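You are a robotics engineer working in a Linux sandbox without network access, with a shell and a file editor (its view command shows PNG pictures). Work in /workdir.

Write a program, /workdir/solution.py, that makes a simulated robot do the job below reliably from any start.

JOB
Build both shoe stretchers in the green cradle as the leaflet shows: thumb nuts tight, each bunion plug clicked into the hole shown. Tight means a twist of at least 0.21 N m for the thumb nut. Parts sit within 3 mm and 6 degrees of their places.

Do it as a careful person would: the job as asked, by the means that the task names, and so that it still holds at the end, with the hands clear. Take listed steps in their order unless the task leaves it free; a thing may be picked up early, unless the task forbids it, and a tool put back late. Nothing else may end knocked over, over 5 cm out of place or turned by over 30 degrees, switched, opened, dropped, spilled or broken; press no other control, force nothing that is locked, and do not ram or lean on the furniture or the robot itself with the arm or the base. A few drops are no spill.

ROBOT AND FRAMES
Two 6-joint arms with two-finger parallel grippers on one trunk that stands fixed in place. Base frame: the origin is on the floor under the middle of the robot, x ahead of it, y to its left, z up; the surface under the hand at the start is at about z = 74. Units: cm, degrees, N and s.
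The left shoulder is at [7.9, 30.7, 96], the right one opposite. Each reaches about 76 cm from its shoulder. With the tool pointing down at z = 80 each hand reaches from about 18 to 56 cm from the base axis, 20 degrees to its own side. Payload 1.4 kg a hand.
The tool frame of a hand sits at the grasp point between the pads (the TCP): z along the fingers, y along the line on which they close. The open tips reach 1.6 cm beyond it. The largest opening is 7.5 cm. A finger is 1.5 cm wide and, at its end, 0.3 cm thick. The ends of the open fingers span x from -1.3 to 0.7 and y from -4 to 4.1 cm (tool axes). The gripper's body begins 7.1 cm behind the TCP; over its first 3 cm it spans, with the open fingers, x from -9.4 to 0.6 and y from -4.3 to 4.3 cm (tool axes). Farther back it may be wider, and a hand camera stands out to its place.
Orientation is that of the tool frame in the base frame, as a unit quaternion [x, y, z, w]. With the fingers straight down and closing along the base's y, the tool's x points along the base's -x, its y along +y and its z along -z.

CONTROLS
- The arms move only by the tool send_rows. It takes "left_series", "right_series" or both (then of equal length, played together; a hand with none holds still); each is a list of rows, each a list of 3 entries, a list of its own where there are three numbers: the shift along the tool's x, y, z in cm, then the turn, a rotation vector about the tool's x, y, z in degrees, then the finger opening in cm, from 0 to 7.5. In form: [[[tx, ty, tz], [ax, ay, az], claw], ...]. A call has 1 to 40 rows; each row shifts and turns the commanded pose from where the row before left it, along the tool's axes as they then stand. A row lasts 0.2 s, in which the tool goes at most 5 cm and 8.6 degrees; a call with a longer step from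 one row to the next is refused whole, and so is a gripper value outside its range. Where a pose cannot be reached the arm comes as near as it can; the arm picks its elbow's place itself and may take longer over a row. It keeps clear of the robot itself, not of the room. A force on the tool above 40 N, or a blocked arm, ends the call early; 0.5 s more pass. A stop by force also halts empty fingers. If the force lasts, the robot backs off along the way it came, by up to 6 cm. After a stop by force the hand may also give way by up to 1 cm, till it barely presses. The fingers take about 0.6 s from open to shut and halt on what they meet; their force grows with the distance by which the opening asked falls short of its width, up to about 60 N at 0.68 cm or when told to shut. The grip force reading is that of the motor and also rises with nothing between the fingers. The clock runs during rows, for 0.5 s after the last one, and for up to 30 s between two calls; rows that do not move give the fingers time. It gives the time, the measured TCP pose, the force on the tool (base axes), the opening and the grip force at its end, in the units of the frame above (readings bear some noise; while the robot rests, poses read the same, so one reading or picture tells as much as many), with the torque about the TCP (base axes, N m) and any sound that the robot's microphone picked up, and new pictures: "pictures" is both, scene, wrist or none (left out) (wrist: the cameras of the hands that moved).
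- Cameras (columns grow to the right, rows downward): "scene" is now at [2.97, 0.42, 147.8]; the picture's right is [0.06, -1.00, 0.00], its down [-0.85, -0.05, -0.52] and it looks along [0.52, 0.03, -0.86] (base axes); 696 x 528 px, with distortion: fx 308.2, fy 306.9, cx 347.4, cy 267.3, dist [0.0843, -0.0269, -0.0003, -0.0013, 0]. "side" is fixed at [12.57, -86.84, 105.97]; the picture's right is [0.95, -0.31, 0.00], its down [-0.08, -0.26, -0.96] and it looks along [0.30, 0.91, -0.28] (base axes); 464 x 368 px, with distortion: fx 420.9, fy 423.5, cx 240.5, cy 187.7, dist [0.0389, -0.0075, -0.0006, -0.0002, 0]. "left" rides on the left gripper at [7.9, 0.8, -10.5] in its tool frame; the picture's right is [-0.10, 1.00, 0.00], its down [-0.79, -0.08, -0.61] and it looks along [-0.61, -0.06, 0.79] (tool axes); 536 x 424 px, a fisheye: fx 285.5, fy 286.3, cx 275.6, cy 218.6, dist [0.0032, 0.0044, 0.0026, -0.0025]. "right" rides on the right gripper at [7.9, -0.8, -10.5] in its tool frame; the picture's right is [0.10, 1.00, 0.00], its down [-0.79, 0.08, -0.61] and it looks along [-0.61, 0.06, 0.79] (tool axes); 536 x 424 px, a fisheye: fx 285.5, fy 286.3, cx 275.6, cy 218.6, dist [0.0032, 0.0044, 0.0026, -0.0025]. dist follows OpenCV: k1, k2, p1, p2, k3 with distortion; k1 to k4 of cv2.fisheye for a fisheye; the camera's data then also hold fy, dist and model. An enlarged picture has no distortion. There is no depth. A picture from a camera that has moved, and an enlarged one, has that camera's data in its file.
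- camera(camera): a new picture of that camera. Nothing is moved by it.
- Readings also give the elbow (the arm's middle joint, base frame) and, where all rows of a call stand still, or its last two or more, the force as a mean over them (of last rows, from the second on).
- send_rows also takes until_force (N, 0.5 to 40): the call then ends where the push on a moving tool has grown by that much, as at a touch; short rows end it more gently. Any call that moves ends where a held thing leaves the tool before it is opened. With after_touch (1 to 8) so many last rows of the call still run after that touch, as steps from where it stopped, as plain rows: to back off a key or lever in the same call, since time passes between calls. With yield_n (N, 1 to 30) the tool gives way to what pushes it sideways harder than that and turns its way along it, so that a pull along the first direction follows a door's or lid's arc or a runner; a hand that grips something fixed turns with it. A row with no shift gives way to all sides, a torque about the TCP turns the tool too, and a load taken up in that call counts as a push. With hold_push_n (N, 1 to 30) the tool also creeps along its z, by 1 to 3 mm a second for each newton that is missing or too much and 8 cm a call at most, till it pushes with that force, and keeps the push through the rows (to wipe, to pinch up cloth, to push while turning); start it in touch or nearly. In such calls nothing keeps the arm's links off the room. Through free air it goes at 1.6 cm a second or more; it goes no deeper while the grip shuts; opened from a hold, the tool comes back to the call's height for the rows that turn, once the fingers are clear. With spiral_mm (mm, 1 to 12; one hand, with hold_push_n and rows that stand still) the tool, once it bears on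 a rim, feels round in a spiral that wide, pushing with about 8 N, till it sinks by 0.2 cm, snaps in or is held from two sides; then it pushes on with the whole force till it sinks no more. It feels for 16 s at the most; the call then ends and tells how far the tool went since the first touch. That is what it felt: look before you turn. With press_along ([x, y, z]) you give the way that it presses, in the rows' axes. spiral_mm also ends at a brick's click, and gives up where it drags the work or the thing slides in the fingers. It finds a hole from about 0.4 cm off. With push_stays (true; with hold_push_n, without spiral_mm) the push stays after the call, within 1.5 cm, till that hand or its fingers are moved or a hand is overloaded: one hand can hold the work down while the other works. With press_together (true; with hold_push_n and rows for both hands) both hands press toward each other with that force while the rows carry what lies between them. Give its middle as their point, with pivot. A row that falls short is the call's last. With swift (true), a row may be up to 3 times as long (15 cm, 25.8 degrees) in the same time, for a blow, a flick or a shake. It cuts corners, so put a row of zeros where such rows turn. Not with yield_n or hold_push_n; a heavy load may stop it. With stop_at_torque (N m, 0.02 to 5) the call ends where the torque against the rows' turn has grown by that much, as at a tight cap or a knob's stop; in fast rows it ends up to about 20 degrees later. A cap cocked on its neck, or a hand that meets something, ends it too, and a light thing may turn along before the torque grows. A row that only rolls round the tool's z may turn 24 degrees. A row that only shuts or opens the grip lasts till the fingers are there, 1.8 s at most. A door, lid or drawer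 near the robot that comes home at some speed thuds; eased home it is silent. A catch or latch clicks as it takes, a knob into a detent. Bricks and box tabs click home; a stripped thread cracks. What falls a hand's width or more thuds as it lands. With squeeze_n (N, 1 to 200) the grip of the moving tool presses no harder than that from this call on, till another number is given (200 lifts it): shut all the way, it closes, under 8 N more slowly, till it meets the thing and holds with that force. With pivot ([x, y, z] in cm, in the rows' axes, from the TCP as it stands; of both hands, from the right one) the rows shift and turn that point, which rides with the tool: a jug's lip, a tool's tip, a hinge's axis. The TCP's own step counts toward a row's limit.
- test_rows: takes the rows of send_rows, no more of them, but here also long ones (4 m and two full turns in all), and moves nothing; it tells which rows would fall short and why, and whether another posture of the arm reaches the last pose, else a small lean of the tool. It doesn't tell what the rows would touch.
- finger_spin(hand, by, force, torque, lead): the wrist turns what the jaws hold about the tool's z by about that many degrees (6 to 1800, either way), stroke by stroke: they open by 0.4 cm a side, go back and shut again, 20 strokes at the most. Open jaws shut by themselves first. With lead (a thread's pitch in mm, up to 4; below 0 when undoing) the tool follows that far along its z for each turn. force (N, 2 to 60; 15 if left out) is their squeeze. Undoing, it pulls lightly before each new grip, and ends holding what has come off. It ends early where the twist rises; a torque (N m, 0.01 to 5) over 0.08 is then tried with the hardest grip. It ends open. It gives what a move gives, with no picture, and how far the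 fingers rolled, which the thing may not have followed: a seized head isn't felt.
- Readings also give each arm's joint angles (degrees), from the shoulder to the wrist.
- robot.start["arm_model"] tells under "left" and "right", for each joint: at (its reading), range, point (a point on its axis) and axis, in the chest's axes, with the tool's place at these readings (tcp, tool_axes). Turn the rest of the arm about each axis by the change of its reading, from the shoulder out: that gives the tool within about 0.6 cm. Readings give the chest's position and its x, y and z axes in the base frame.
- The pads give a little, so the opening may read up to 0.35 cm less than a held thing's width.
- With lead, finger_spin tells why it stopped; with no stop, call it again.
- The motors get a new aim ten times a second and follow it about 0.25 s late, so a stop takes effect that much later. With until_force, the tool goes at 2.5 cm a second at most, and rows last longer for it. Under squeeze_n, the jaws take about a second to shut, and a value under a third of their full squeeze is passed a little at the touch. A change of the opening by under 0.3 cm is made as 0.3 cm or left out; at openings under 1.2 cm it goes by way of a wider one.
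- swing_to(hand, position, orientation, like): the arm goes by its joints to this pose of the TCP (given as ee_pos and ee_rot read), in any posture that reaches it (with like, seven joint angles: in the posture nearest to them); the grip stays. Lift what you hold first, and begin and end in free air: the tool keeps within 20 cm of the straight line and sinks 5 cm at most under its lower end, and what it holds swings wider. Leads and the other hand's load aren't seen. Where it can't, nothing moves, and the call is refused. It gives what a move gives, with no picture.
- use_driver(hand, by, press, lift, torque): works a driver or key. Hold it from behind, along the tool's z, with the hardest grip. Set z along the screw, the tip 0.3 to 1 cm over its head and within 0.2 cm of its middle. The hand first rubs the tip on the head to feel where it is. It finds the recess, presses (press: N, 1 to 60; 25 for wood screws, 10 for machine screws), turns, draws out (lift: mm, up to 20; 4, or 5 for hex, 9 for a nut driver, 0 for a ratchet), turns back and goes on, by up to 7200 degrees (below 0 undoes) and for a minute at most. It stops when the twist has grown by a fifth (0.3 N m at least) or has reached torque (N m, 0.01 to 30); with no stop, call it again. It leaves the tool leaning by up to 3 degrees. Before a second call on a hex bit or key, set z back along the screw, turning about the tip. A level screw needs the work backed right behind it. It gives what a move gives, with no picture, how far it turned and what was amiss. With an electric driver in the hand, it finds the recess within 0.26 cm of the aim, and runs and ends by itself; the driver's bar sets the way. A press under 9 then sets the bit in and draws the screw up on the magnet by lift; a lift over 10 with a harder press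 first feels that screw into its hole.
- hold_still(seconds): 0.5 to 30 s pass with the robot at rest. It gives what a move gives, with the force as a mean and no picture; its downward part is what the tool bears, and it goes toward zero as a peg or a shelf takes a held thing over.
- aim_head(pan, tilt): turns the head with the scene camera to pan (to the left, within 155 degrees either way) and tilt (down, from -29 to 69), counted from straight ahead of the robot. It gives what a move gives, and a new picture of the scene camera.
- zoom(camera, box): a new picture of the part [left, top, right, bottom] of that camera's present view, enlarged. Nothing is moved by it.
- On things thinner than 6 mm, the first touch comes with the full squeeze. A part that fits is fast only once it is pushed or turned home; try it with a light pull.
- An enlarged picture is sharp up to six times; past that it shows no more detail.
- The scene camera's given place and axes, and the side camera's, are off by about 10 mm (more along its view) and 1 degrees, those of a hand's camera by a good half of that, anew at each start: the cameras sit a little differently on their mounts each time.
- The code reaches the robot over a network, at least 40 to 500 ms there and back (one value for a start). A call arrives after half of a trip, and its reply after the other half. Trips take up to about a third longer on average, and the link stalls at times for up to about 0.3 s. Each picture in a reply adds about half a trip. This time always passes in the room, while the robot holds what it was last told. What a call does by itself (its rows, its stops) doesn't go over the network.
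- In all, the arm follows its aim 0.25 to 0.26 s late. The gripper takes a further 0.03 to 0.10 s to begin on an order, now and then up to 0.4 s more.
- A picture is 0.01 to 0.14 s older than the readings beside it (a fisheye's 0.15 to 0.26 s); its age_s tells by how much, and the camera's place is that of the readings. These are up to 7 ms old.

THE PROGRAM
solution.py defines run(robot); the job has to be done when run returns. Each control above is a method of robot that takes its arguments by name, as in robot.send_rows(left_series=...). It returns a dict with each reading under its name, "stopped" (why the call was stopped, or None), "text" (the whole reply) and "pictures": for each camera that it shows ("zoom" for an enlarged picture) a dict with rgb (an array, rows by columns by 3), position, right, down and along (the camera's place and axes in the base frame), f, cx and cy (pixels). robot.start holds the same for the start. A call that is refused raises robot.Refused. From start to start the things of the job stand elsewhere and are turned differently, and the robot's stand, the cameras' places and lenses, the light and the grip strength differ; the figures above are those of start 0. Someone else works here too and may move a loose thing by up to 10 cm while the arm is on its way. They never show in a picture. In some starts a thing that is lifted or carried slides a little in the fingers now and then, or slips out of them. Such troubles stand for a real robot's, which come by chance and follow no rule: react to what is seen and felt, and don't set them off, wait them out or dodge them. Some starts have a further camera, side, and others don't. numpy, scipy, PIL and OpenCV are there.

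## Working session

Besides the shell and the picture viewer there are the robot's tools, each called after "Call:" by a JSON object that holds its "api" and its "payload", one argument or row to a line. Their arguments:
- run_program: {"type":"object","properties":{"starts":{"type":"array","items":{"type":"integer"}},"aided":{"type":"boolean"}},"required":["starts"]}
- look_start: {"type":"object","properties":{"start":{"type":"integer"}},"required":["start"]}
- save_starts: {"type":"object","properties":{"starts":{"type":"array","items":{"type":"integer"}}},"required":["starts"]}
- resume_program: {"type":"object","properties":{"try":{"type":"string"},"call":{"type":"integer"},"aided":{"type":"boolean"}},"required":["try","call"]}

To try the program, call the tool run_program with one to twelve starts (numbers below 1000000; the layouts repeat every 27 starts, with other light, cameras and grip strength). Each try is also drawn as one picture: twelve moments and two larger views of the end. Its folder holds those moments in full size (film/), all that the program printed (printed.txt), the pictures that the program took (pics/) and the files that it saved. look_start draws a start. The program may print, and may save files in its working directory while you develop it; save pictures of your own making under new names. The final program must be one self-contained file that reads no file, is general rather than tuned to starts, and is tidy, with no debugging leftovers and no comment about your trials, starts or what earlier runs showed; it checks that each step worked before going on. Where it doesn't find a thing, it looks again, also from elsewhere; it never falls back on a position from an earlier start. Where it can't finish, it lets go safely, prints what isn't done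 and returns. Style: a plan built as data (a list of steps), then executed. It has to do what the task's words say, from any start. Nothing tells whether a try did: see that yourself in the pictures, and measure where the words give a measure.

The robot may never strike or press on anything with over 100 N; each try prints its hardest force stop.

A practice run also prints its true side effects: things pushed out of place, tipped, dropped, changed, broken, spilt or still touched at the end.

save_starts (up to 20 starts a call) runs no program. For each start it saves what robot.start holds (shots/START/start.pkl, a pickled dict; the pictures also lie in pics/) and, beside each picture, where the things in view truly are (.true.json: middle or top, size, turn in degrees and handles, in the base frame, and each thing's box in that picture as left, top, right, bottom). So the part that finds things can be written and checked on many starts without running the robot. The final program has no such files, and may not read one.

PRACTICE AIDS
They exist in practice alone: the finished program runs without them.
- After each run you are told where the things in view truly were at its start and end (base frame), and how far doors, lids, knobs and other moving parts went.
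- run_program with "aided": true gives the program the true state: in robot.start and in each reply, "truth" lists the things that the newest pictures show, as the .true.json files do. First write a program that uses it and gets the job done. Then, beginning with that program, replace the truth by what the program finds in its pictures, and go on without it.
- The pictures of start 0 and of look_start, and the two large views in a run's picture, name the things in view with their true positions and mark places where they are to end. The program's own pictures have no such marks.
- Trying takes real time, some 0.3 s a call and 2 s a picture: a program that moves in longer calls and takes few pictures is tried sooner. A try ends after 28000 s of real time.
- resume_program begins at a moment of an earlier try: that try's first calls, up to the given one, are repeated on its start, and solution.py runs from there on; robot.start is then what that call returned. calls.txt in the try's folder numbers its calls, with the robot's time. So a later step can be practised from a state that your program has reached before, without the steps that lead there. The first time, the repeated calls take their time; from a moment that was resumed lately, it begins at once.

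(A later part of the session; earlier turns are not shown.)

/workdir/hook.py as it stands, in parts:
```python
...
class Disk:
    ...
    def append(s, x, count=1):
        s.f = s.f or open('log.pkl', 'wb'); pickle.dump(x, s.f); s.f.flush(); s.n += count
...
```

Call:
{"api": "run_program", "payload": {
  "starts": [27,28,29,30,31,32,33,34,35,36]
}}

```text
start 27: the program ran to its end; ended at 2348 s after 1378 calls; force stops 1, the hardest at 111 N; side effects: none; picture: runs/050_start27/film.png
truly, at the start (base frame, cm): stretcher spindle middle [50.0, 23.0, 78.1], turned 0.0 degrees; left beech toe half middle [58.1, 38.9, 76.7], turned 0.0 degrees; right beech toe half middle [58.1, 31.2, 76.7], turned 0.0 degrees; beech heel block middle [37.1, 31.6, 76.3], turned 113.0 degrees; stretcher spindle middle [50.0, -14.0, 78.1], turned 0.0 degrees; left cedar toe half middle [58.1, -22.1, 76.7], turned 0.0 degrees; right cedar toe half middle [58.1, -29.8, 76.7], turned 0.0 degrees; cedar heel block middle [44.9, -28.2, 76.3], turned 180.0 degrees; thumb nut middle [57.6, 47.8, 75.8], turned -92.0 degrees; thumb nut middle [31.5, -32.1, 75.0], turned -165.0 degrees; small bunion plug middle [70.6, 27.5, 75.1], turned -8.0 degrees; small bunion plug middle [37.9, 46.9, 75.7], turned -17.0 degrees; small bunion plug middle [46.7, -40.8, 74.8], turned -131.0 degrees; small bunion plug middle [35.6, -41.0, 74.8], turned -109.0 degrees; large bunion plug middle [41.3, 41.4, 76.0], turned -60.0 degrees; large bunion plug middle [37.2, -34.3, 76.0], turned 93.0 degrees
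truly, at the end (base frame, cm): stretcher spindle middle [48.9, 10.7, 79.5], turned 0.0 degrees; left beech toe half middle [59.1, 13.2, 78.7], turned 0.0 degrees; right beech toe half middle [59.0, 8.1, 78.7], turned -1.0 degrees; beech heel block middle [41.1, 10.7, 79.9], turned 1.0 degrees; stretcher spindle middle [48.9, -1.7, 79.5], turned 0.0 degrees; left cedar toe half middle [59.1, 1.0, 78.7], turned 1.0 degrees; right cedar toe half middle [59.0, -4.2, 78.7], turned 0.0 degrees; cedar heel block middle [41.1, -1.7, 79.9], turned 0.0 degrees; thumb nut middle [41.0, -1.7, 82.2], turned 68.0 degrees; thumb nut middle [41.0, 10.8, 82.2], turned -33.0 degrees; small bunion plug middle [54.0, 8.6, 80.7], turned -75.0 degrees; small bunion plug middle [62.7, 12.8, 79.8], turned 108.0 degrees; small bunion plug middle [62.7, 0.6, 79.8], turned -115.0 degrees; small bunion plug middle [54.0, -3.8, 80.7], turned 126.0 degrees; large bunion plug middle [59.3, 12.8, 79.8], turned -117.0 degrees; large bunion plug middle [54.1, 0.4, 80.7], turned 150.0 degrees
small bunion plug in the left cedar toe half: the small bunion plug is not where it was
small bunion plug in the left cedar toe half: the small bunion plug has not snapped in
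Both shoe stretchers are built.

start 28: the program ran to its end; ended at 2414 s after 1348 calls; force stops 0; side effects: beech plug is still touched; picture: runs/050_start28/film.png
truly, at the start (base frame, cm): stretcher spindle middle [50.0, 28.0, 78.1], turned 0.0 degrees; left beech toe half middle [58.1, 43.9, 76.7], turned 0.0 degrees; right beech toe half middle [58.1, 36.2, 76.7], turned 0.0 degrees; beech heel block middle [38.3, 41.1, 76.3], turned -82.0 degrees; stretcher spindle middle [50.0, -9.0, 78.1], turned 0.0 degrees; left cedar toe half middle [58.1, -17.1, 76.7], turned 0.0 degrees; right cedar toe half middle [58.1, -24.8, 76.7], turned 0.0 degrees; cedar heel block middle [46.0, -20.2, 76.3], turned -14.0 degrees; thumb nut middle [31.6, 38.9, 75.3], turned 51.0 degrees; thumb nut middle [31.7, -5.7, 75.3], turned 137.0 degrees; small bunion plug middle [68.4, 30.5, 75.7], turned -95.0 degrees; small bunion plug middle [60.9, 52.7, 75.7], turned -150.0 degrees; small bunion plug middle [40.7, -26.4, 75.7], turned -105.0 degrees; small bunion plug middle [48.0, -26.9, 75.7], turned -170.0 degrees; large bunion plug middle [45.2, 34.0, 76.0], turned -76.0 degrees; large bunion plug middle [64.7, -34.0, 76.0], turned 99.0 degrees
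truly, at the end (base frame, cm): stretcher spindle middle [49.0, 15.7, 79.5], turned 0.0 degrees; left beech toe half middle [59.2, 18.2, 78.7], turned -2.0 degrees; right beech toe half middle [59.1, 13.1, 78.7], turned -1.0 degrees; beech heel block middle [41.2, 15.8, 79.9], turned -1.0 degrees; stretcher spindle middle [49.0, 3.3, 79.5], turned 0.0 degrees; left cedar toe half middle [59.0, 5.9, 78.7], turned -1.0 degrees; right cedar toe half middle [59.0, 0.7, 78.7], turned 0.0 degrees; cedar heel block middle [41.1, 3.4, 79.9], turned 0.0 degrees; thumb nut middle [41.1, 3.4, 82.2], turned -105.0 degrees; thumb nut middle [41.1, 15.8, 82.2], turned -155.0 degrees; small bunion plug middle [62.7, 17.7, 79.8], turned 122.0 degrees; small bunion plug middle [52.3, 1.8, 93.9], turned -129.0 degrees; small bunion plug middle [54.0, 13.6, 80.7], turned 78.0 degrees; small bunion plug middle [62.6, 5.4, 79.8], turned -169.0 degrees; large bunion plug middle [45.2, 34.0, 76.0], turned -76.0 degrees; large bunion plug middle [64.7, -34.0, 76.0], turned 99.0 degrees
small bunion plug in the left cedar toe half: the small bunion plug has not come to its place
small bunion plug in the right cedar toe half: the small bunion plug does not go in
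small bunion plug in the right cedar toe half: the left arm does not reach that far
small bunion plug in the right cedar toe half: the left arm does not reach that far
small bunion plug in the right cedar toe half: the left arm does not reach that far
small bunion plug in the right cedar toe half: the left arm does not reach that far
small bunion plug in the right cedar toe half: the left arm does not reach that far
small bunion plug in the right cedar toe half: the left arm does not reach that far
small bunion plug in the right cedar toe half: the left arm does not reach that far
withdrawal: the left arm does not reach that far
withdrawal: the left arm does not reach that far
withdrawal: the left arm does not reach that far
Not done: small bunion plug in the right cedar toe half; large bunion plug in the left beech toe half; large bunion plug in the right cedar toe half; large bunion plug in the left cedar toe half

start 29: the program ran to its end; ended at 2899 s after 1274 calls; force stops 0; side effects: none; picture: runs/050_start29/film.png
truly, at the start (base frame, cm): stretcher spindle middle [50.0, 33.0, 78.1], turned 0.0 degrees; left beech toe half middle [58.1, 48.9, 76.7], turned 0.0 degrees; right beech toe half middle [58.1, 41.2, 76.7], turned 0.0 degrees; beech heel block middle [42.9, 47.1, 76.3], turned 4.0 degrees; stretcher spindle middle [53.4, -3.4, 78.1], turned 7.0 degrees; left cedar toe half middle [58.1, -12.1, 76.7], turned 0.0 degrees; right cedar toe half middle [58.1, -19.8, 76.7], turned 0.0 degrees; cedar heel block middle [44.4, -19.9, 76.3], turned -88.0 degrees; thumb nut middle [53.7, 59.9, 74.9], turned -48.0 degrees; thumb nut middle [31.7, -16.9, 75.3], turned -25.0 degrees; small bunion plug middle [34.2, 53.3,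 75.7], turned 63.0 degrees; small bunion plug middle [40.5, 59.7, 74.8], turned 33.0 degrees; small bunion plug middle [37.5, -15.5, 75.7], turned 164.0 degrees; small bunion plug middle [33.3, -12.2, 75.7], turned 153.0 degrees; large bunion plug middle [32.0, 58.9, 75.1], turned 126.0 degrees; large bunion plug middle [51.1, -28.6, 76.0], turned -156.0 degrees
truly, at the end (base frame, cm): stretcher spindle middle [49.1, 20.7, 79.5], turned 0.0 degrees; left beech toe half middle [59.2, 23.2, 78.7], turned 0.0 degrees; right beech toe half middle [59.2, 18.1, 78.7], turned 1.0 degrees; beech heel block middle [41.2, 20.8, 79.9], turned 0.0 degrees; stretcher spindle middle [49.0, 8.3, 79.5], turned 0.0 degrees; left cedar toe half middle [59.2, 10.9, 78.7], turned 1.0 degrees; right cedar toe half middle [59.1, 5.7, 78.7], turned 0.0 degrees; cedar heel block middle [41.2, 8.2, 79.9], turned 0.0 degrees; thumb nut middle [41.1, 8.3, 82.2], turned 112.0 degrees; thumb nut middle [41.2, 20.7, 82.2], turned 29.0 degrees; small bunion plug middle [62.7, 22.7, 79.8], turned 109.0 degrees; small bunion plug middle [54.0, 6.2, 80.7], turned 123.0 degrees; small bunion plug middle [62.7, 10.5, 79.8], turned -143.0 degrees; small bunion plug middle [54.1, 18.5, 80.7], turned 106.0 degrees; large bunion plug middle [59.3, 22.8, 79.8], turned 8.0 degrees; large bunion plug middle [54.1, 10.3, 80.7], turned -29.0 degrees
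right cedar toe half: the right arm stopped: stopped in row 5 (right hand): the held thing left the tool; the commanded pose is now the measured one
Both shoe stretchers are built.

start 30: the program ran to its end; ended at 2379 s after 1239 calls; force stops 0; side effects: none; picture: runs/050_start30/film.png
truly, at the start (base frame, cm): stretcher spindle middle [40.0, 28.0, 78.1], turned 0.0 degrees; left beech toe half middle [48.1, 43.9, 76.7], turned 0.0 degrees; right beech toe half middle [48.1, 36.2, 76.7], turned 0.0 degrees; beech heel block middle [34.3, 42.0, 76.3], turned 134.0 degrees; stretcher spindle middle [40.0, -9.0, 78.1], turned 0.0 degrees; left cedar toe half middle [48.1, -17.1, 76.7], turned 0.0 degrees; right cedar toe half middle [48.1, -24.8, 76.7], turned 0.0 degrees; cedar heel block middle [32.9, -24.3, 76.3], turned 163.0 degrees; thumb nut middle [33.5, 52.9, 75.8], turned 130.0 degrees; thumb nut middle [23.7, -32.1, 75.8], turned -88.0 degrees; small bunion plug middle [50.7, 53.1, 75.7], turned -51.0 degrees; small bunion plug middle [23.1, 40.4, 75.7], turned -104.0 degrees; small bunion plug middle [23.9, -28.3, 75.7], turned 9.0 degrees; small bunion plug middle [53.4, -30.5, 75.7], turned -100.0 degrees; large bunion plug middle [24.2, 34.8, 76.0], turned 27.0 degrees; large bunion plug middle [27.7, -34.2, 76.0], turned 3.0 degrees
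truly, at the end (base frame, cm): stretcher spindle middle [39.0, 15.7, 79.5], turned 0.0 degrees; left beech toe half middle [49.0, 18.3, 78.7], turned 0.0 degrees; right beech toe half middle [49.0, 13.2, 78.7], turned 0.0 degrees; beech heel block middle [31.1, 15.8, 79.9], turned 0.0 degrees; stretcher spindle middle [39.0, 3.3, 79.5], turned 0.0 degrees; left cedar toe half middle [49.1, 5.9, 78.7], turned 0.0 degrees; right cedar toe half middle [49.0, 0.7, 78.7], turned -1.0 degrees; cedar heel block middle [31.1, 3.4, 79.9], turned 0.0 degrees; thumb nut middle [31.1, 15.7, 82.2], turned -24.0 degrees; thumb nut middle [31.1, 3.4, 82.2], turned -68.0 degrees; small bunion plug middle [44.0, 1.2, 80.7], turned 161.0 degrees; small bunion plug middle [52.6, 17.9, 79.8], turned 100.0 degrees; small bunion plug middle [52.6, 5.4, 79.8], turned -58.0 degrees; small bunion plug middle [44.0, 13.7, 80.7], turned 43.0 degrees; large bunion plug middle [49.2, 17.9, 79.8], turned -170.0 degrees; large bunion plug middle [44.0, 5.4, 80.7], turned 6.0 degrees
beech thumb nut: the left arm stopped: stopped in row 32 (left hand): the held thing left the tool; the commanded pose is now the measured one
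small bunion plug in the left cedar toe half: the small bunion plug is not where it was
Both shoe stretchers are built.

start 31: the program ran to its end; ended at 2468 s after 1473 calls; force stops 0; side effects: none; picture: runs/050_start31/film.png
truly, at the start (base frame, cm): stretcher spindle middle [50.0, 38.0, 78.1], turned 0.0 degrees; left beech toe half middle [58.1, 53.9, 76.7], turned 0.0 degrees; right beech toe half middle [58.1, 46.2, 76.7], turned 0.0 degrees; beech heel block middle [36.8, 49.0, 76.3], turned 101.0 degrees; stretcher spindle middle [50.0, 1.0, 78.1], turned 0.0 degrees; left cedar toe half middle [58.1, -7.1, 76.7], turned 0.0 degrees; right cedar toe half middle [58.1, -14.8, 76.7], turned 0.0 degrees; cedar heel block middle [35.9, -23.9, 76.3], turned 132.0 degrees; thumb nut middle [32.9, 59.4, 75.8], turned 44.0 degrees; thumb nut middle [69.5, -8.5, 75.0], turned -179.0 degrees; small bunion plug middle [31.1, 43.9, 74.8], turned 147.0 degrees; small bunion plug middle [36.4, 64.5, 74.8], turned -171.0 degrees; small bunion plug middle [33.1, -12.7, 75.7], turned 46.0 degrees; small bunion plug middle [43.8, -27.2, 74.8], turned 64.0 degrees; large bunion plug middle [44.4, 63.1, 76.0], turned -18.0 degrees; large bunion plug middle [36.4, -6.8, 76.0], turned -146.0 degrees
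truly, at the end (base frame, cm): stretcher spindle middle [49.0, 25.7, 79.5], turned 0.0 degrees; left beech toe half middle [59.2, 28.2, 78.7], turned -2.0 degrees; right beech toe half middle [59.1, 23.1, 78.7], turned 0.0 degrees; beech heel block middle [41.2, 25.8, 79.9], turned 0.0 degrees; stretcher spindle middle [49.0, 13.3, 79.5], turned 0.0 degrees; left cedar toe half middle [59.1, 15.9, 78.7], turned -2.0 degrees; right cedar toe half middle [59.2, 10.7, 78.7], turned 0.0 degrees; cedar heel block middle [41.1, 13.3, 79.9], turned -1.0 degrees; thumb nut middle [41.1, 25.8, 82.2], turned -67.0 degrees; thumb nut middle [41.1, 13.3, 82.2], turned -133.0 degrees; small bunion plug middle [62.8, 27.7, 79.8], turned 132.0 degrees; small bunion plug middle [54.1, 11.2, 80.7], turned -117.0 degrees; small bunion plug middle [62.6, 15.3, 79.8], turned -139.0 degrees; small bunion plug middle [54.1, 23.5, 80.7], turned -49.0 degrees; large bunion plug middle [54.0, 15.6, 80.7], turned -116.0 degrees; large bunion plug middle [59.4, 27.8, 79.8], turned -142.0 degrees
small bunion plug in the right beech toe half: the small bunion plug does not go in
Both shoe stretchers are built.

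start 32: the program ran to its end; ended at 2225 s after 1301 calls; force stops 0; side effects: none; picture: runs/050_start32/film.png
truly, at the start (base frame, cm): stretcher spindle middle [45.0, 33.0, 78.1], turned 0.0 degrees; left beech toe half middle [53.1, 48.9, 76.7], turned 0.0 degrees; right beech toe half middle [53.1, 41.1, 76.7], turned 0.0 degrees; beech heel block middle [26.8, 51.8, 76.1], turned -91.0 degrees; stretcher spindle middle [45.0, -4.0, 78.1], turned 0.0 degrees; left cedar toe half middle [53.1, -12.1, 76.7], turned 0.0 degrees; right cedar toe half middle [53.1, -19.9, 76.7], turned 0.0 degrees; cedar heel block middle [35.1, -17.8, 76.3], turned 147.0 degrees; thumb nut middle [26.5, 41.6, 75.0], turned -7.0 degrees; thumb nut middle [62.5, -26.1, 75.8], turned -15.0 degrees; small bunion plug middle [50.7, 57.9, 75.7], turned 172.0 degrees; small bunion plug middle [57.9, 55.3, 75.7], turned -5.0 degrees; small bunion plug middle [42.2, -21.8, 75.7], turned -89.0 degrees; small bunion plug middle [58.1, -29.0, 75.7], turned -2.0 degrees; large bunion plug middle [28.2, 33.0, 76.0], turned -159.0 degrees; large bunion plug middle [27.7, -7.7, 76.0], turned -122.0 degrees
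truly, at the end (base frame, cm): stretcher spindle middle [44.0, 20.7, 79.5], turned 0.0 degrees; left beech toe half middle [54.1, 23.1, 78.7], turned 0.0 degrees; right beech toe half middle [54.1, 18.0, 78.7], turned 0.0 degrees; beech heel block middle [36.2, 20.7, 79.9], turned 0.0 degrees; stretcher spindle middle [44.0, 8.3, 79.5], turned 0.0 degrees; left cedar toe half middle [54.1, 10.9, 78.7], turned -2.0 degrees; right cedar toe half middle [54.1, 5.7, 78.7], turned -1.0 degrees; cedar heel block middle [36.1, 8.3, 79.9], turned 0.0 degrees; thumb nut middle [36.1, 20.7, 82.2], turned 37.0 degrees; thumb nut middle [36.1, 8.3, 82.2], turned -29.0 degrees; small bunion plug middle [49.1, 18.5, 80.7], turned 83.0 degrees; small bunion plug middle [49.0, 6.2, 80.7], turned -70.0 degrees; small bunion plug middle [57.7, 22.7, 79.8], turned 109.0 degrees; small bunion plug middle [57.6, 10.3, 79.8], turned -168.0 degrees; large bunion plug middle [54.3, 22.7, 79.8], turned -113.0 degrees; large bunion plug middle [49.0, 10.5, 80.7], turned 71.0 degrees
cedar thumb nut: the left arm stopped: stopped in row 6 (left hand): the held thing left the tool; the commanded pose is now the measured one
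Both shoe stretchers are built.

start 33: the program ran to its end; ended at 2504 s after 1369 calls; force stops 0; side effects: none; picture: runs/050_start33/film.png
truly, at the start (base frame, cm): stretcher spindle middle [50.0, 38.0, 78.1], turned 0.0 degrees; left beech toe half middle [58.1, 53.9, 76.7], turned 0.0 degrees; right beech toe half middle [58.1, 46.2, 76.7], turned 0.0 degrees; beech heel block middle [46.2, 46.4, 76.3], turned -145.0 degrees; stretcher spindle middle [50.0, 1.0, 78.1], turned 0.0 degrees; left cedar toe half middle [58.1, -7.1, 76.7], turned 0.0 degrees; right cedar toe half middle [58.1, -14.8, 76.7], turned 0.0 degrees; cedar heel block middle [44.3, -13.3, 76.3], turned 160.0 degrees; thumb nut middle [57.0, 65.0, 75.4], turned -176.0 degrees; thumb nut middle [35.8, -20.9, 75.8], turned 104.0 degrees; small bunion plug middle [31.1, 38.9, 75.1], turned 143.0 degrees; small bunion plug middle [31.7, 46.2, 74.8], turned -145.0 degrees; small bunion plug middle [43.0, -30.6, 74.8], turned 11.0 degrees; small bunion plug middle [31.3, -1.2, 74.8], turned 157.0 degrees; large bunion plug middle [43.9, 54.8, 76.0], turned 62.0 degrees; large bunion plug middle [35.2, -7.1, 76.0], turned -57.0 degrees
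truly, at the end (base frame, cm): stretcher spindle middle [49.0, 25.7, 79.5], turned 0.0 degrees; left beech toe half middle [59.1, 28.2, 78.7], turned -1.0 degrees; right beech toe half middle [59.1, 23.1, 78.7], turned 1.0 degrees; beech heel block middle [41.2, 25.7, 79.9], turned 0.0 degrees; stretcher spindle middle [49.1, 13.3, 79.5], turned 0.0 degrees; left cedar toe half middle [59.2, 15.8, 78.7], turned 0.0 degrees; right cedar toe half middle [59.3, 10.7, 78.7], turned 0.0 degrees; cedar heel block middle [41.3, 13.3, 79.9], turned 0.0 degrees; thumb nut middle [41.2, 13.3, 82.2], turned 41.0 degrees; thumb nut middle [41.1, 25.8, 82.2], turned -172.0 degrees; small bunion plug middle [62.7, 27.7, 79.8], turned 130.0 degrees; small bunion plug middle [54.1, 23.4, 80.7], turned 114.0 degrees; small bunion plug middle [54.3, 11.2, 80.7], turned -31.0 degrees; small bunion plug middle [62.8, 15.4, 79.8], turned -127.0 degrees; large bunion plug middle [59.3, 27.8, 79.8], turned 0.0 degrees; large bunion plug middle [54.2, 15.4, 80.7], turned -77.0 degrees
right beech toe half: the left arm stopped: stopped in row 5 (left hand): the held thing left the tool; the commanded pose is now the measured one
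right beech toe half: the left arm stopped: stopped in row 7 (left hand): the held thing left the tool; the commanded pose is now the measured one
beech thumb nut: the left arm stopped: stopped in row 8 (left hand): the held thing left the tool; the commanded pose is now the measured one
cedar thumb nut: the left arm stopped: stopped in row 7 (left hand): the held thing left the tool; the commanded pose is now the measured one
Both shoe stretchers are built.

start 34: the program ran to its end; ended at 2300 s after 1208 calls; force stops 0; side effects: none; picture: runs/050_start34/film.png
truly, at the start (base frame, cm): stretcher spindle middle [50.0, 43.0, 78.1], turned 0.0 degrees; left beech toe half middle [58.1, 58.9, 76.7], turned 0.0 degrees; right beech toe half middle [58.1, 51.2, 76.7], turned 0.0 degrees; beech heel block middle [45.0, 56.2, 76.3], turned -116.0 degrees; stretcher spindle middle [50.0, 6.0, 78.1], turned 0.0 degrees; left cedar toe half middle [58.1, -2.1, 76.7], turned 0.0 degrees; right cedar toe half middle [58.1, -9.8, 76.7], turned 0.0 degrees; cedar heel block middle [40.3, -2.8, 76.3], turned -31.0 degrees; thumb nut middle [33.8, 66.9, 75.8], turned -129.0 degrees; thumb nut middle [69.3, -12.5, 75.3], turned 68.0 degrees; small bunion plug middle [67.4, 57.6, 75.7], turned 21.0 degrees; small bunion plug middle [31.4, 50.9, 74.8], turned 95.0 degrees; small bunion plug middle [67.7, 5.1, 75.7], turned 77.0 degrees; small bunion plug middle [32.9, -19.0, 75.7], turned 55.0 degrees; large bunion plug middle [32.2, 43.5, 75.1], turned -177.0 degrees; large bunion plug middle [53.7, -19.4, 76.0], turned 56.0 degrees
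truly, at the end (base frame, cm): stretcher spindle middle [49.1, 30.7, 79.5], turned 0.0 degrees; left beech toe half middle [59.2, 33.3, 78.7], turned -1.0 degrees; right beech toe half middle [59.2, 28.1, 78.7], turned 0.0 degrees; beech heel block middle [41.3, 30.7, 79.9], turned 0.0 degrees; stretcher spindle middle [49.0, 18.3, 79.5], turned 0.0 degrees; left cedar toe half middle [59.1, 20.8, 78.7], turned 0.0 degrees; right cedar toe half middle [59.1, 15.7, 78.7], turned 0.0 degrees; cedar heel block middle [41.2, 18.4, 79.9], turned -1.0 degrees; thumb nut middle [41.2, 30.7, 82.2], turned -91.0 degrees; thumb nut middle [41.1, 18.4, 82.2], turned 3.0 degrees; small bunion plug middle [62.7, 32.8, 79.8], turned 164.0 degrees; small bunion plug middle [54.1, 16.2, 80.7], turned -138.0 degrees; small bunion plug middle [62.6, 20.4, 79.8], turned -142.0 degrees; small bunion plug middle [54.2, 28.6, 80.7], turned 96.0 degrees; large bunion plug middle [59.3, 32.8, 79.8], turned 117.0 degrees; large bunion plug middle [54.0, 20.4, 80.7], turned -107.0 degrees
cedar thumb nut: the thumb nut is not where it was
Both shoe stretchers are built.

start 35: the program ran to its end; ended at 2825 s after 1323 calls; force stops 0; side effects: none; picture: runs/050_start35/film.png
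truly, at the start (base frame, cm): stretcher spindle middle [45.0, 38.0, 78.1], turned 0.0 degrees; left beech toe half middle [53.1, 53.9, 76.7], turned 0.0 degrees; right beech toe half middle [53.1, 46.2, 76.7], turned 0.0 degrees; beech heel block middle [31.5, 46.2, 76.3], turned 107.0 degrees; stretcher spindle middle [45.0, 1.0, 78.1], turned 0.0 degrees; left cedar toe half middle [53.1, -7.1, 76.7], turned 0.0 degrees; right cedar toe half middle [53.1, -14.8, 76.7], turned 0.0 degrees; cedar heel block middle [30.8, -13.4, 76.3], turned 155.0 degrees; thumb nut middle [30.9, 56.9, 75.8], turned 81.0 degrees; thumb nut middle [29.8, -22.6, 75.8], turned -89.0 degrees; small bunion plug middle [40.8, 57.5, 75.7], turned -126.0 degrees; small bunion plug middle [59.5, 59.9, 75.7], turned -115.0 degrees; small bunion plug middle [39.6, -17.3, 75.7], turned -161.0 degrees; small bunion plug middle [40.9, -4.3, 75.7], turned 137.0 degrees; large bunion plug middle [27.1, 64.3, 75.1], turned -88.0 degrees; large bunion plug middle [52.7, -17.9, 76.0], turned 179.0 degrees
truly, at the end (base frame, cm): stretcher spindle middle [44.0, 25.7, 79.5], turned 0.0 degrees; left beech toe half middle [54.2, 28.2, 78.7], turned -1.0 degrees; right beech toe half middle [54.1, 23.1, 78.7], turned -1.0 degrees; beech heel block middle [36.2, 25.8, 79.9], turned 0.0 degrees; stretcher spindle middle [44.0, 13.4, 79.5], turned 0.0 degrees; left cedar toe half middle [54.1, 15.9, 78.7], turned -2.0 degrees; right cedar toe half middle [54.1, 10.8, 78.7], turned 0.0 degrees; cedar heel block middle [36.2, 13.4, 79.9], turned -1.0 degrees; thumb nut middle [36.1, 25.8, 82.2], turned -77.0 degrees; thumb nut middle [36.1, 13.4, 82.2], turned 17.0 degrees; small bunion plug middle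 [49.1, 11.2, 80.7], turned 93.0 degrees; small bunion plug middle [49.1, 23.6, 80.7], turned 69.0 degrees; small bunion plug middle [57.6, 15.3, 79.8], turned -137.0 degrees; small bunion plug middle [57.7, 27.7, 79.8], turned 97.0 degrees; large bunion plug middle [49.0, 15.6, 80.7], turned 34.0 degrees; large bunion plug middle [54.3, 11.2, 79.8], turned 86.0 degrees
beech spindle: the left arm stopped: stopped in row 5 (left hand): the held thing left the tool; the commanded pose is now the measured one
small bunion plug in the right cedar toe half: the fingers missed the small bunion plug
Both shoe stretchers are built.

start 36: the program ran to its end; ended at 2543 s after 1223 calls; force stops 0; side effects: none; picture: runs/050_start36/film.png
truly, at the start (base frame, cm): stretcher spindle middle [40.0, 38.0, 78.1], turned 0.0 degrees; left beech toe half middle [48.1, 53.9, 76.7], turned 0.0 degrees; right beech toe half middle [48.1, 46.2, 76.7], turned 0.0 degrees; beech heel block middle [24.9, 60.0, 76.3], turned -85.0 degrees; stretcher spindle middle [40.0, 1.0, 78.1], turned 0.0 degrees; left cedar toe half middle [48.1, -7.1, 76.7], turned 0.0 degrees; right cedar toe half middle [48.1, -14.8, 76.7], turned 0.0 degrees; cedar heel block middle [29.3, -8.6, 76.3], turned 17.0 degrees; thumb nut middle [30.2, 44.2, 75.8], turned 133.0 degrees; thumb nut middle [29.5, -17.4, 75.8], turned -139.0 degrees; small bunion plug middle [36.7, 51.0, 75.7], turned 170.0 degrees; small bunion plug middle [21.0, 47.2, 74.8], turned -115.0 degrees; small bunion plug middle [57.1, -13.9, 75.7], turned 172.0 degrees; small bunion plug middle [39.1, -30.6, 74.8], turned 93.0 degrees; large bunion plug middle [45.7, 64.8, 75.1], turned 62.0 degrees;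 large bunion plug middle [24.6, -24.1, 76.0], turned 163.0 degrees
truly, at the end (base frame, cm): stretcher spindle middle [39.0, 25.7, 79.5], turned 0.0 degrees; left beech toe half middle [49.1, 28.2, 78.7], turned 0.0 degrees; right beech toe half middle [49.1, 23.1, 78.7], turned 1.0 degrees; beech heel block middle [31.1, 25.8, 79.9], turned -1.0 degrees; stretcher spindle middle [39.0, 13.3, 79.5], turned 0.0 degrees; left cedar toe half middle [49.2, 15.9, 78.7], turned 1.0 degrees; right cedar toe half middle [49.1, 10.6, 78.7], turned 0.0 degrees; cedar heel block middle [31.2, 13.4, 79.9], turned -2.0 degrees; thumb nut middle [31.1, 25.8, 82.2], turned 92.0 degrees; thumb nut middle [31.1, 13.4, 82.2], turned -44.0 degrees; small bunion plug middle [52.7, 27.7, 79.8], turned 113.0 degrees; small bunion plug middle [44.1, 11.1, 80.7], turned -49.0 degrees; small bunion plug middle [52.8, 15.5, 79.8], turned 101.0 degrees; small bunion plug middle [44.0, 23.5, 80.7], turned 76.0 degrees; large bunion plug middle [49.3, 27.7, 79.8], turned -26.0 degrees; large bunion plug middle [49.3, 11.1, 79.8], turned -98.0 degrees
right cedar toe half: the left arm stopped: stopped in row 7 (left hand): the held thing left the tool; the commanded pose is now the measured one
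right cedar toe half: the right cedar toe half is not where it was
cedar heel block: the left arm stopped: stopped in row 7 (left hand): the held thing left the tool; the commanded pose is now the measured one
cedar heel block: the cedar heel block is not where it was
Both shoe stretchers are built.
```

```bash
cd /workdir; cat runs/050_start27/printed.txt; grep -n -i -E "stop|force" runs/050_start27/calls.txt | head; head -5 runs/050_start27/calls.txt; ls runs/050_start27 runs/050_start27/pics | head -20; tail -60 runs/050_start28/calls.txt; cmp solution.py runs/050_start27/solution.py
```

```text
small bunion plug in the left cedar toe half: the small bunion plug is not where it was
small bunion plug in the left cedar toe half: the small bunion plug has not snapped in
Both shoe stretchers are built.
1 0.8 s swing_to
2 3.8 s send_rows
3 4.6 s swing_to
4 7.6 s send_rows
5 8.8 s aim_head
runs/050_start27:
calls.txt
film
film.png
pics
printed.txt
solution.py

runs/050_start27/pics:
000_left.json
000_left.png
000_right.json
000_right.png
000_scene.json
000_scene.png
000_side.json
000_side.png
006_scene.json
006_scene.png
007_zoom.json
1289 2338.8 s send_rows
1290 2339.1 s camera
1291 2340.8 s send_rows
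1292 2342.5 s send_rows
1293 2344.1 s send_rows
1294 2345.6 s send_rows
1295 2347.1 s send_rows
1296 2348.7 s send_rows
1297 2348.9 s camera
1298 2350.7 s send_rows
1299 2352.2 s send_rows
1300 2354.9 s send_rows
1301 2355.2 s camera
1302 2356.9 s send_rows
1303 2357.2 s camera
1304 2358.9 s send_rows
1305 2359.2 s camera
1306 2360.9 s send_rows
1307 2361.2 s camera
1308 2362.9 s send_rows
1309 2364.5 s send_rows
1310 2366.0 s send_rows
1311 2367.8 s send_rows
1312 2369.5 s send_rows
1313 2372.0 s send_rows
1314 2372.2 s camera
1315 2374.3 s send_rows
1316 2375.2 s swing_to
1317 2376.7 s send_rows
1318 2378.9 s send_rows
1319 2379.8 s swing_to
1320 2380.7 s swing_to
1321 2382.3 s send_rows
1322 2384.5 s send_rows
1323 2385.4 s swing_to
1324 2386.3 s swing_to
1325 2387.8 s send_rows
1326 2389.4 s send_rows
1327 2390.3 s swing_to
1328 2391.2 s swing_to
1329 2392.8 s send_rows
1330 2393.7 s swing_to
1331 2394.6 s swing_to
1332 2396.1 s send_rows
1333 2397.1 s swing_to
1334 2398.0 s swing_to
1335 2399.5 s send_rows
1336 2400.5 s swing_to
1337 2401.4 s swing_to
1338 2402.9 s send_rows
1339 2403.8 s swing_to
1340 2404.8 s swing_to
1341 2406.3 s send_rows
1342 2407.2 s swing_to
1343 2408.2 s swing_to
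1344 2409.7 s send_rows
1345 2410.6 s swing_to
1346 2411.5 s swing_to
1347 2413.1 s send_rows
1348 2414.0 s swing_to
```

View /workdir/runs/050_start28/film.png

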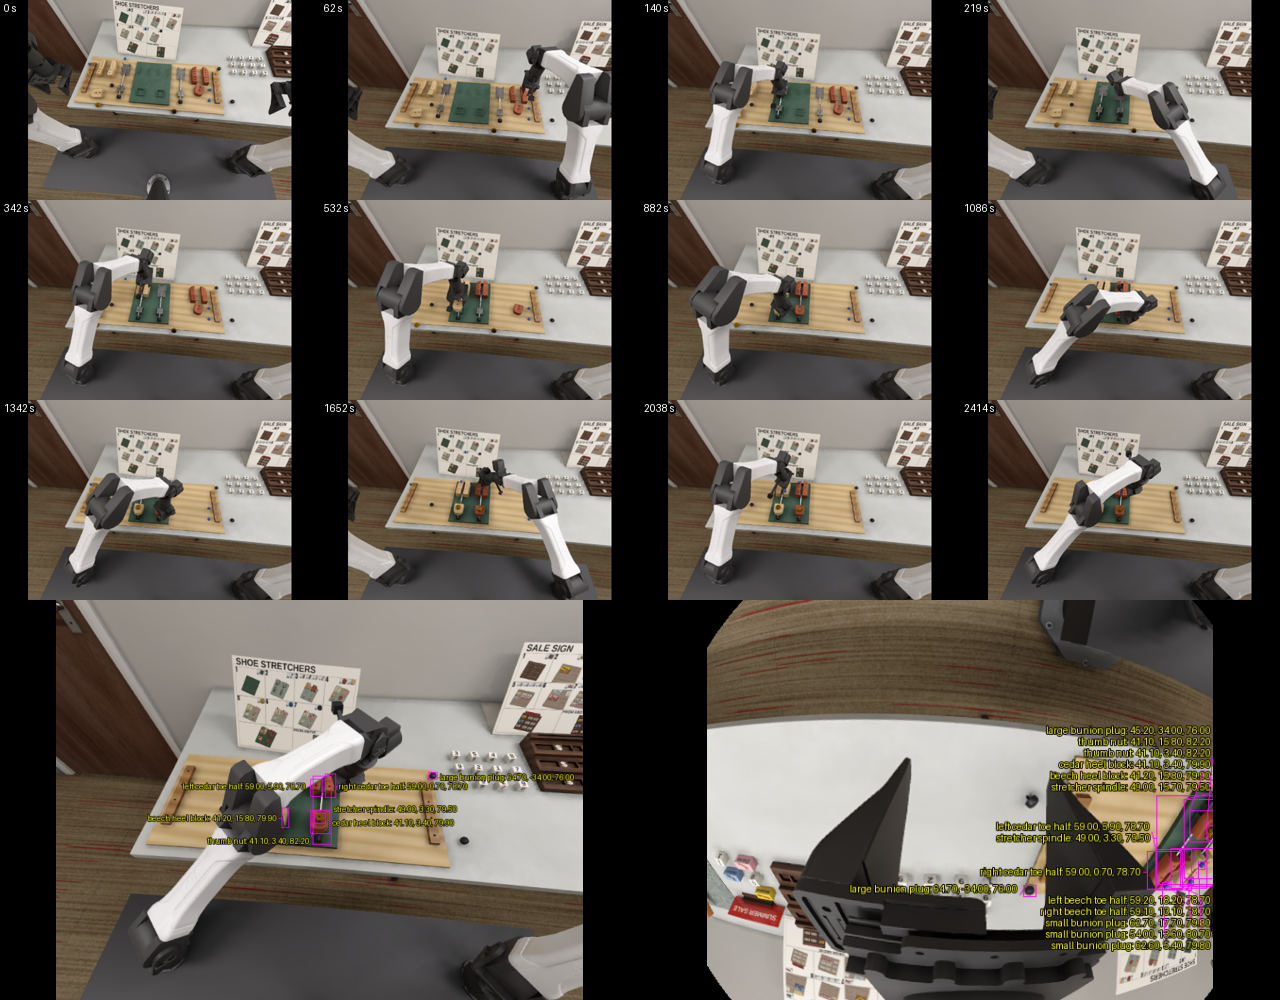

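```bash
cd /workdir; python3 - <<'EOF'
L=[l.split() for l in open('runs/050_start27/calls.txt')]
t=0;out=[]
for l in L:
    n=int(l[0]);tt=float(l[1]);out.append((n,tt,tt-t,l[3]));t=tt
s=''
for n,tt,d,k in out:
    if 640<n<1130:
        s+=(f'\n{n}: ' if k in('camera','zoom') and not s.endswith('] ') and n%1==0 and len(s.split('\n')[-1])>110 else '')+{'send_rows':'r','camera':'C','swing_to':'S','zoom':'Z'}.get(k,k)+(f'{d:.1f} ' if k!='camera' else f'[{n}] ')
print(s)
EOF
cat runs/050_start27/pics/993_*.json 2>/dev/null | head -40; grep -rl "06:42" runs/*/printed.txt | head
```

```text
r8.3 C[642] r1.4 r1.0 r2.2 r1.0 r1.0 r1.0 r1.0 r1.2 r1.8 C[652] r1.1 r2.2 r1.0 r1.0 r1.0 r1.2 r2.0 S3.1 r4.7 C[662] Z0.3 S0.9 r4.5 
666: C[666] Z0.2 S8.0 r2.5 C[670] r1.7 C[672] r1.5 C[674] r1.1 C[676] r3.1 r1.8 r2.0 C[680] S0.9 r6.5 C[683] r1.8 
685: C[685] r1.5 r1.4 r1.4 r1.4 r1.4 r1.6 r1.5 r1.4 r1.4 C[695] r1.8 r2.6 C[698] r3.3 r3.2 r3.2 r1.2 r2.0 C[704] S2.8 r4.2 S0.8 r4.5 
709: C[709] Z0.2 S0.9 r4.5 C[713] Z0.3 S4.3 r2.6 C[717] Z0.3 S5.8 r4.6 C[721] Z0.2 S6.6 r1.2 r2.0 S0.8 r2.9 Z0.1 
729: Z0.2 S4.3 r4.0 C[732] Z0.2 S0.9 r4.5 C[736] Z0.2 S8.4 r5.5 C[740] r1.5 C[742] r1.5 C[744] r1.1 C[746] r1.1 
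748: C[748] r2.9 r1.8 r2.0 C[752] S0.9 r8.0 C[755] r1.9 C[757] r1.6 r1.4 r1.4 r1.5 C[762] r1.6 r1.4 r1.4 r2.2 C[767] r1.6 
769: C[769] r1.6 C[771] r1.5 r1.4 r1.4 r1.4 r1.4 C[777] r1.6 r1.5 r1.4 r1.4 r2.4 C[783] r3.5 r3.2 r3.6 r4.2 r1.4 r2.0 
790: C[790] S1.0 r4.9 S0.8 r5.2 C[795] r1.7 C[797] r1.1 r1.4 r1.4 r1.8 r3.2 r2.6 S0.8 r1.6 C[806] r3.0 C[808] r1.6 r1.4 r1.6 r3.2 r3.6 r4.2 r1.6 
816: C[816] r1.8 C[818] r1.6 r1.4 r1.4 r1.4 r1.4 r1.4 r1.4 r1.4 r1.4 r1.4 r1.8 r3.2 r3.6 r4.2 r1.7 C[834] r1.8 
836: C[836] r1.5 r1.4 r1.6 r3.2 r3.6 r4.3 r1.6 C[844] S1.0 r2.0 S0.8 r5.5 Z0.1 Z0.2 S1.2 r5.1 C[853] r1.8 C[855] r1.5 r1.4 r1.4 r1.4 r1.6 r3.2 r3.6 r4.2 r2.8 S0.8 r1.6 S1.9 r3.1 
869: C[869] Z0.2 S0.9 r1.9 C[873] Z0.2 S8.4 r2.0 C[877] r1.5 C[879] r1.5 C[881] r1.1 C[883] r2.9 r1.8 r2.0 C[887] S0.9 r6.1 
890: C[890] r2.2 r1.4 r2.0 C[894] S3.7 r5.1 C[897] Z0.2 S1.0 r4.5 C[901] Z0.2 S4.9 r2.1 C[905] r1.6 C[907] r1.6 
909: C[909] r1.1 C[911] r1.1 C[913] r3.1 r1.8 r2.1 C[917] S1.0 r5.1 C[920] r1.9 C[922] r1.6 r1.4 r1.4 r1.4 r1.5 r1.4 r1.4 r1.4 r1.4 r1.4 
933: C[933] r1.6 r1.4 r2.6 C[937] r3.4 r3.2 r3.2 r3.2 r1.4 r2.0 C[944] S1.1 r6.4 C[947] r1.9 C[949] r1.6 r1.4 r1.8 r3.2 r1.6 
955: C[955] r2.0 C[957] r1.5 r1.4 r1.6 r3.2 r3.2 r1.7 S0.8 r4.5 S0.8 r4.3 C[968] Z0.2 S1.0 r5.3 C[972] Z0.3 S8.1 r2.7 
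976: C[976] r1.6 C[978] r1.6 C[980] r1.1 C[982] r1.1 C[984] r2.9 r1.8 r2.0 C[988] S0.9 r4.3 C[991] r1.8 C[993] r1.6 r1.4 r1.4 r1.4 r1.4 r1.6 r1.4 r1.5 r1.3 
1003: C[1003] r1.6 r1.4 r1.4 r1.5 r1.4 r1.4 r2.6 C[1011] r1.7 C[1013] r1.8 C[1015] r1.6 r1.4 r1.4 C[1019] r1.6 r1.4 r1.4 r1.4 r1.4 r1.4 r1.4 r1.4 r2.4 
1029: C[1029] r3.4 r3.2 r3.2 r3.3 r1.6 r2.0 C[1036] S1.1 r7.7 C[1039] r2.1 C[1041] r1.6 r1.4 r1.4 r1.4 r1.6 r3.2 r3.2 r1.6 S2.3 r4.7 S0.8 r2.9 
1054: C[1054] Z0.3 S0.9 r4.5 C[1058] Z0.2 S4.9 r2.9 C[1062] r1.5 C[1064] r1.5 C[1066] r3.1 r1.8 r2.0 C[1070] S1.0 r2.8 
1073: C[1073] r1.8 C[1075] r1.6 r1.4 r1.4 r1.4 C[1080] r1.6 r1.4 r1.4 r1.4 r1.4 r1.4 r1.4 r1.4 r2.6 C[1090] r3.4 r3.2 r3.2 r3.6 r1.4 r2.0 
1097: C[1097] S1.0 r1.7 C[1100] r1.8 C[1102] r1.6 r1.4 r1.4 r1.4 r1.4 r1.4 r1.4 r1.4 r1.8 r3.3 r3.2 r1.6 S1.8 r4.3 S0.8 r5.5 
1119: C[1119] Z0.1 S1.0 r4.4 C[1123] Z0.3 S5.0 r2.6 C[1127] r1.8 C[1129] 
```

```bash
cd /workdir; grep -h "stopped" runs/04[0-8]*/dev.txt | grep -v "left the tool" | cut -c1-220 | head -20; echo; grep -h "PUSH bear" runs/04[0-8]*/dev.txt | head -40
```

```text
[766] stopped send_rows stopped in row 11 (right hand): the arm was blocked (hand on something outside); the commanded pose is now the measured one
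[766]   PUSH 22 -> stopped in row 11 (right hand): the arm was blocked (hand on something outside); the commanded pose is now the measured one [-0.07 -0.02 -0.28  0.39 -0.71 -0.03] [-11.6, -5.8, 4.4]
```

```bash
cd /workdir; ls runs/050_start27/pics | grep png | awk -F_ '$1>=750 && $1<=875' | tr '\n' ' '; cat runs/050_start27/pics/798_*.json; python3 - <<'EOF'
import cv2,glob,numpy as np
fs=[f for f in sorted(glob.glob('runs/050_start27/pics/*.png')) if 783<=int(f.split('/')[-1].split('_')[0])<=870 and 'zoom' not in f]
ims=[]
for f in fs[:12]:
    im=cv2.imread(f)[90:330,130:430]; im=cv2.resize(im,None,fx=1.3,fy=1.3,interpolation=cv2.INTER_CUBIC); cv2.putText(im,f.split('/')[-1],(3,14),0,.5,(0,255,255),1); ims.append(im)
while len(ims)%4: ims.append(ims[0]*0)
cv2.imwrite('viz/m.png',np.vstack([np.hstack(ims[i:i+4]) for i in range(0,len(ims),4)]))
EOF
```

```text
751_left.png 755_left.png 761_left.png 766_right.png 767_zoom.png 770_right.png 771_zoom.png 774_right.png 775_zoom.png 778_right.png 779_zoom.png 785_zoom.png 786_zoom.png 790_right.png 791_zoom.png 794_right.png 795_zoom.png 798_right.png 800_right.png 802_right.png 804_right.png 806_right.png 810_right.png 813_right.png 815_right.png 820_right.png 825_right.png 827_right.png 829_right.png 835_right.png 842_right.png 849_right.png 854_left.png 856_left.png 865_left.png 867_left.png 875_left.png {"position": [41.22, -47.88, 94.06], "right": [0.8004, -0.5948, 0.0745], "down": [-0.5993, -0.7921, 0.1152], "along": [-0.0096, -0.1368, -0.9906], "f": 285.5, "cx": 275.6, "cy": 218.6, "fy": 286.3, "dist": [0.0032, 0.0044, 0.0026, -0.0025], "model": "fisheye", "age_s": 0.186}
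```

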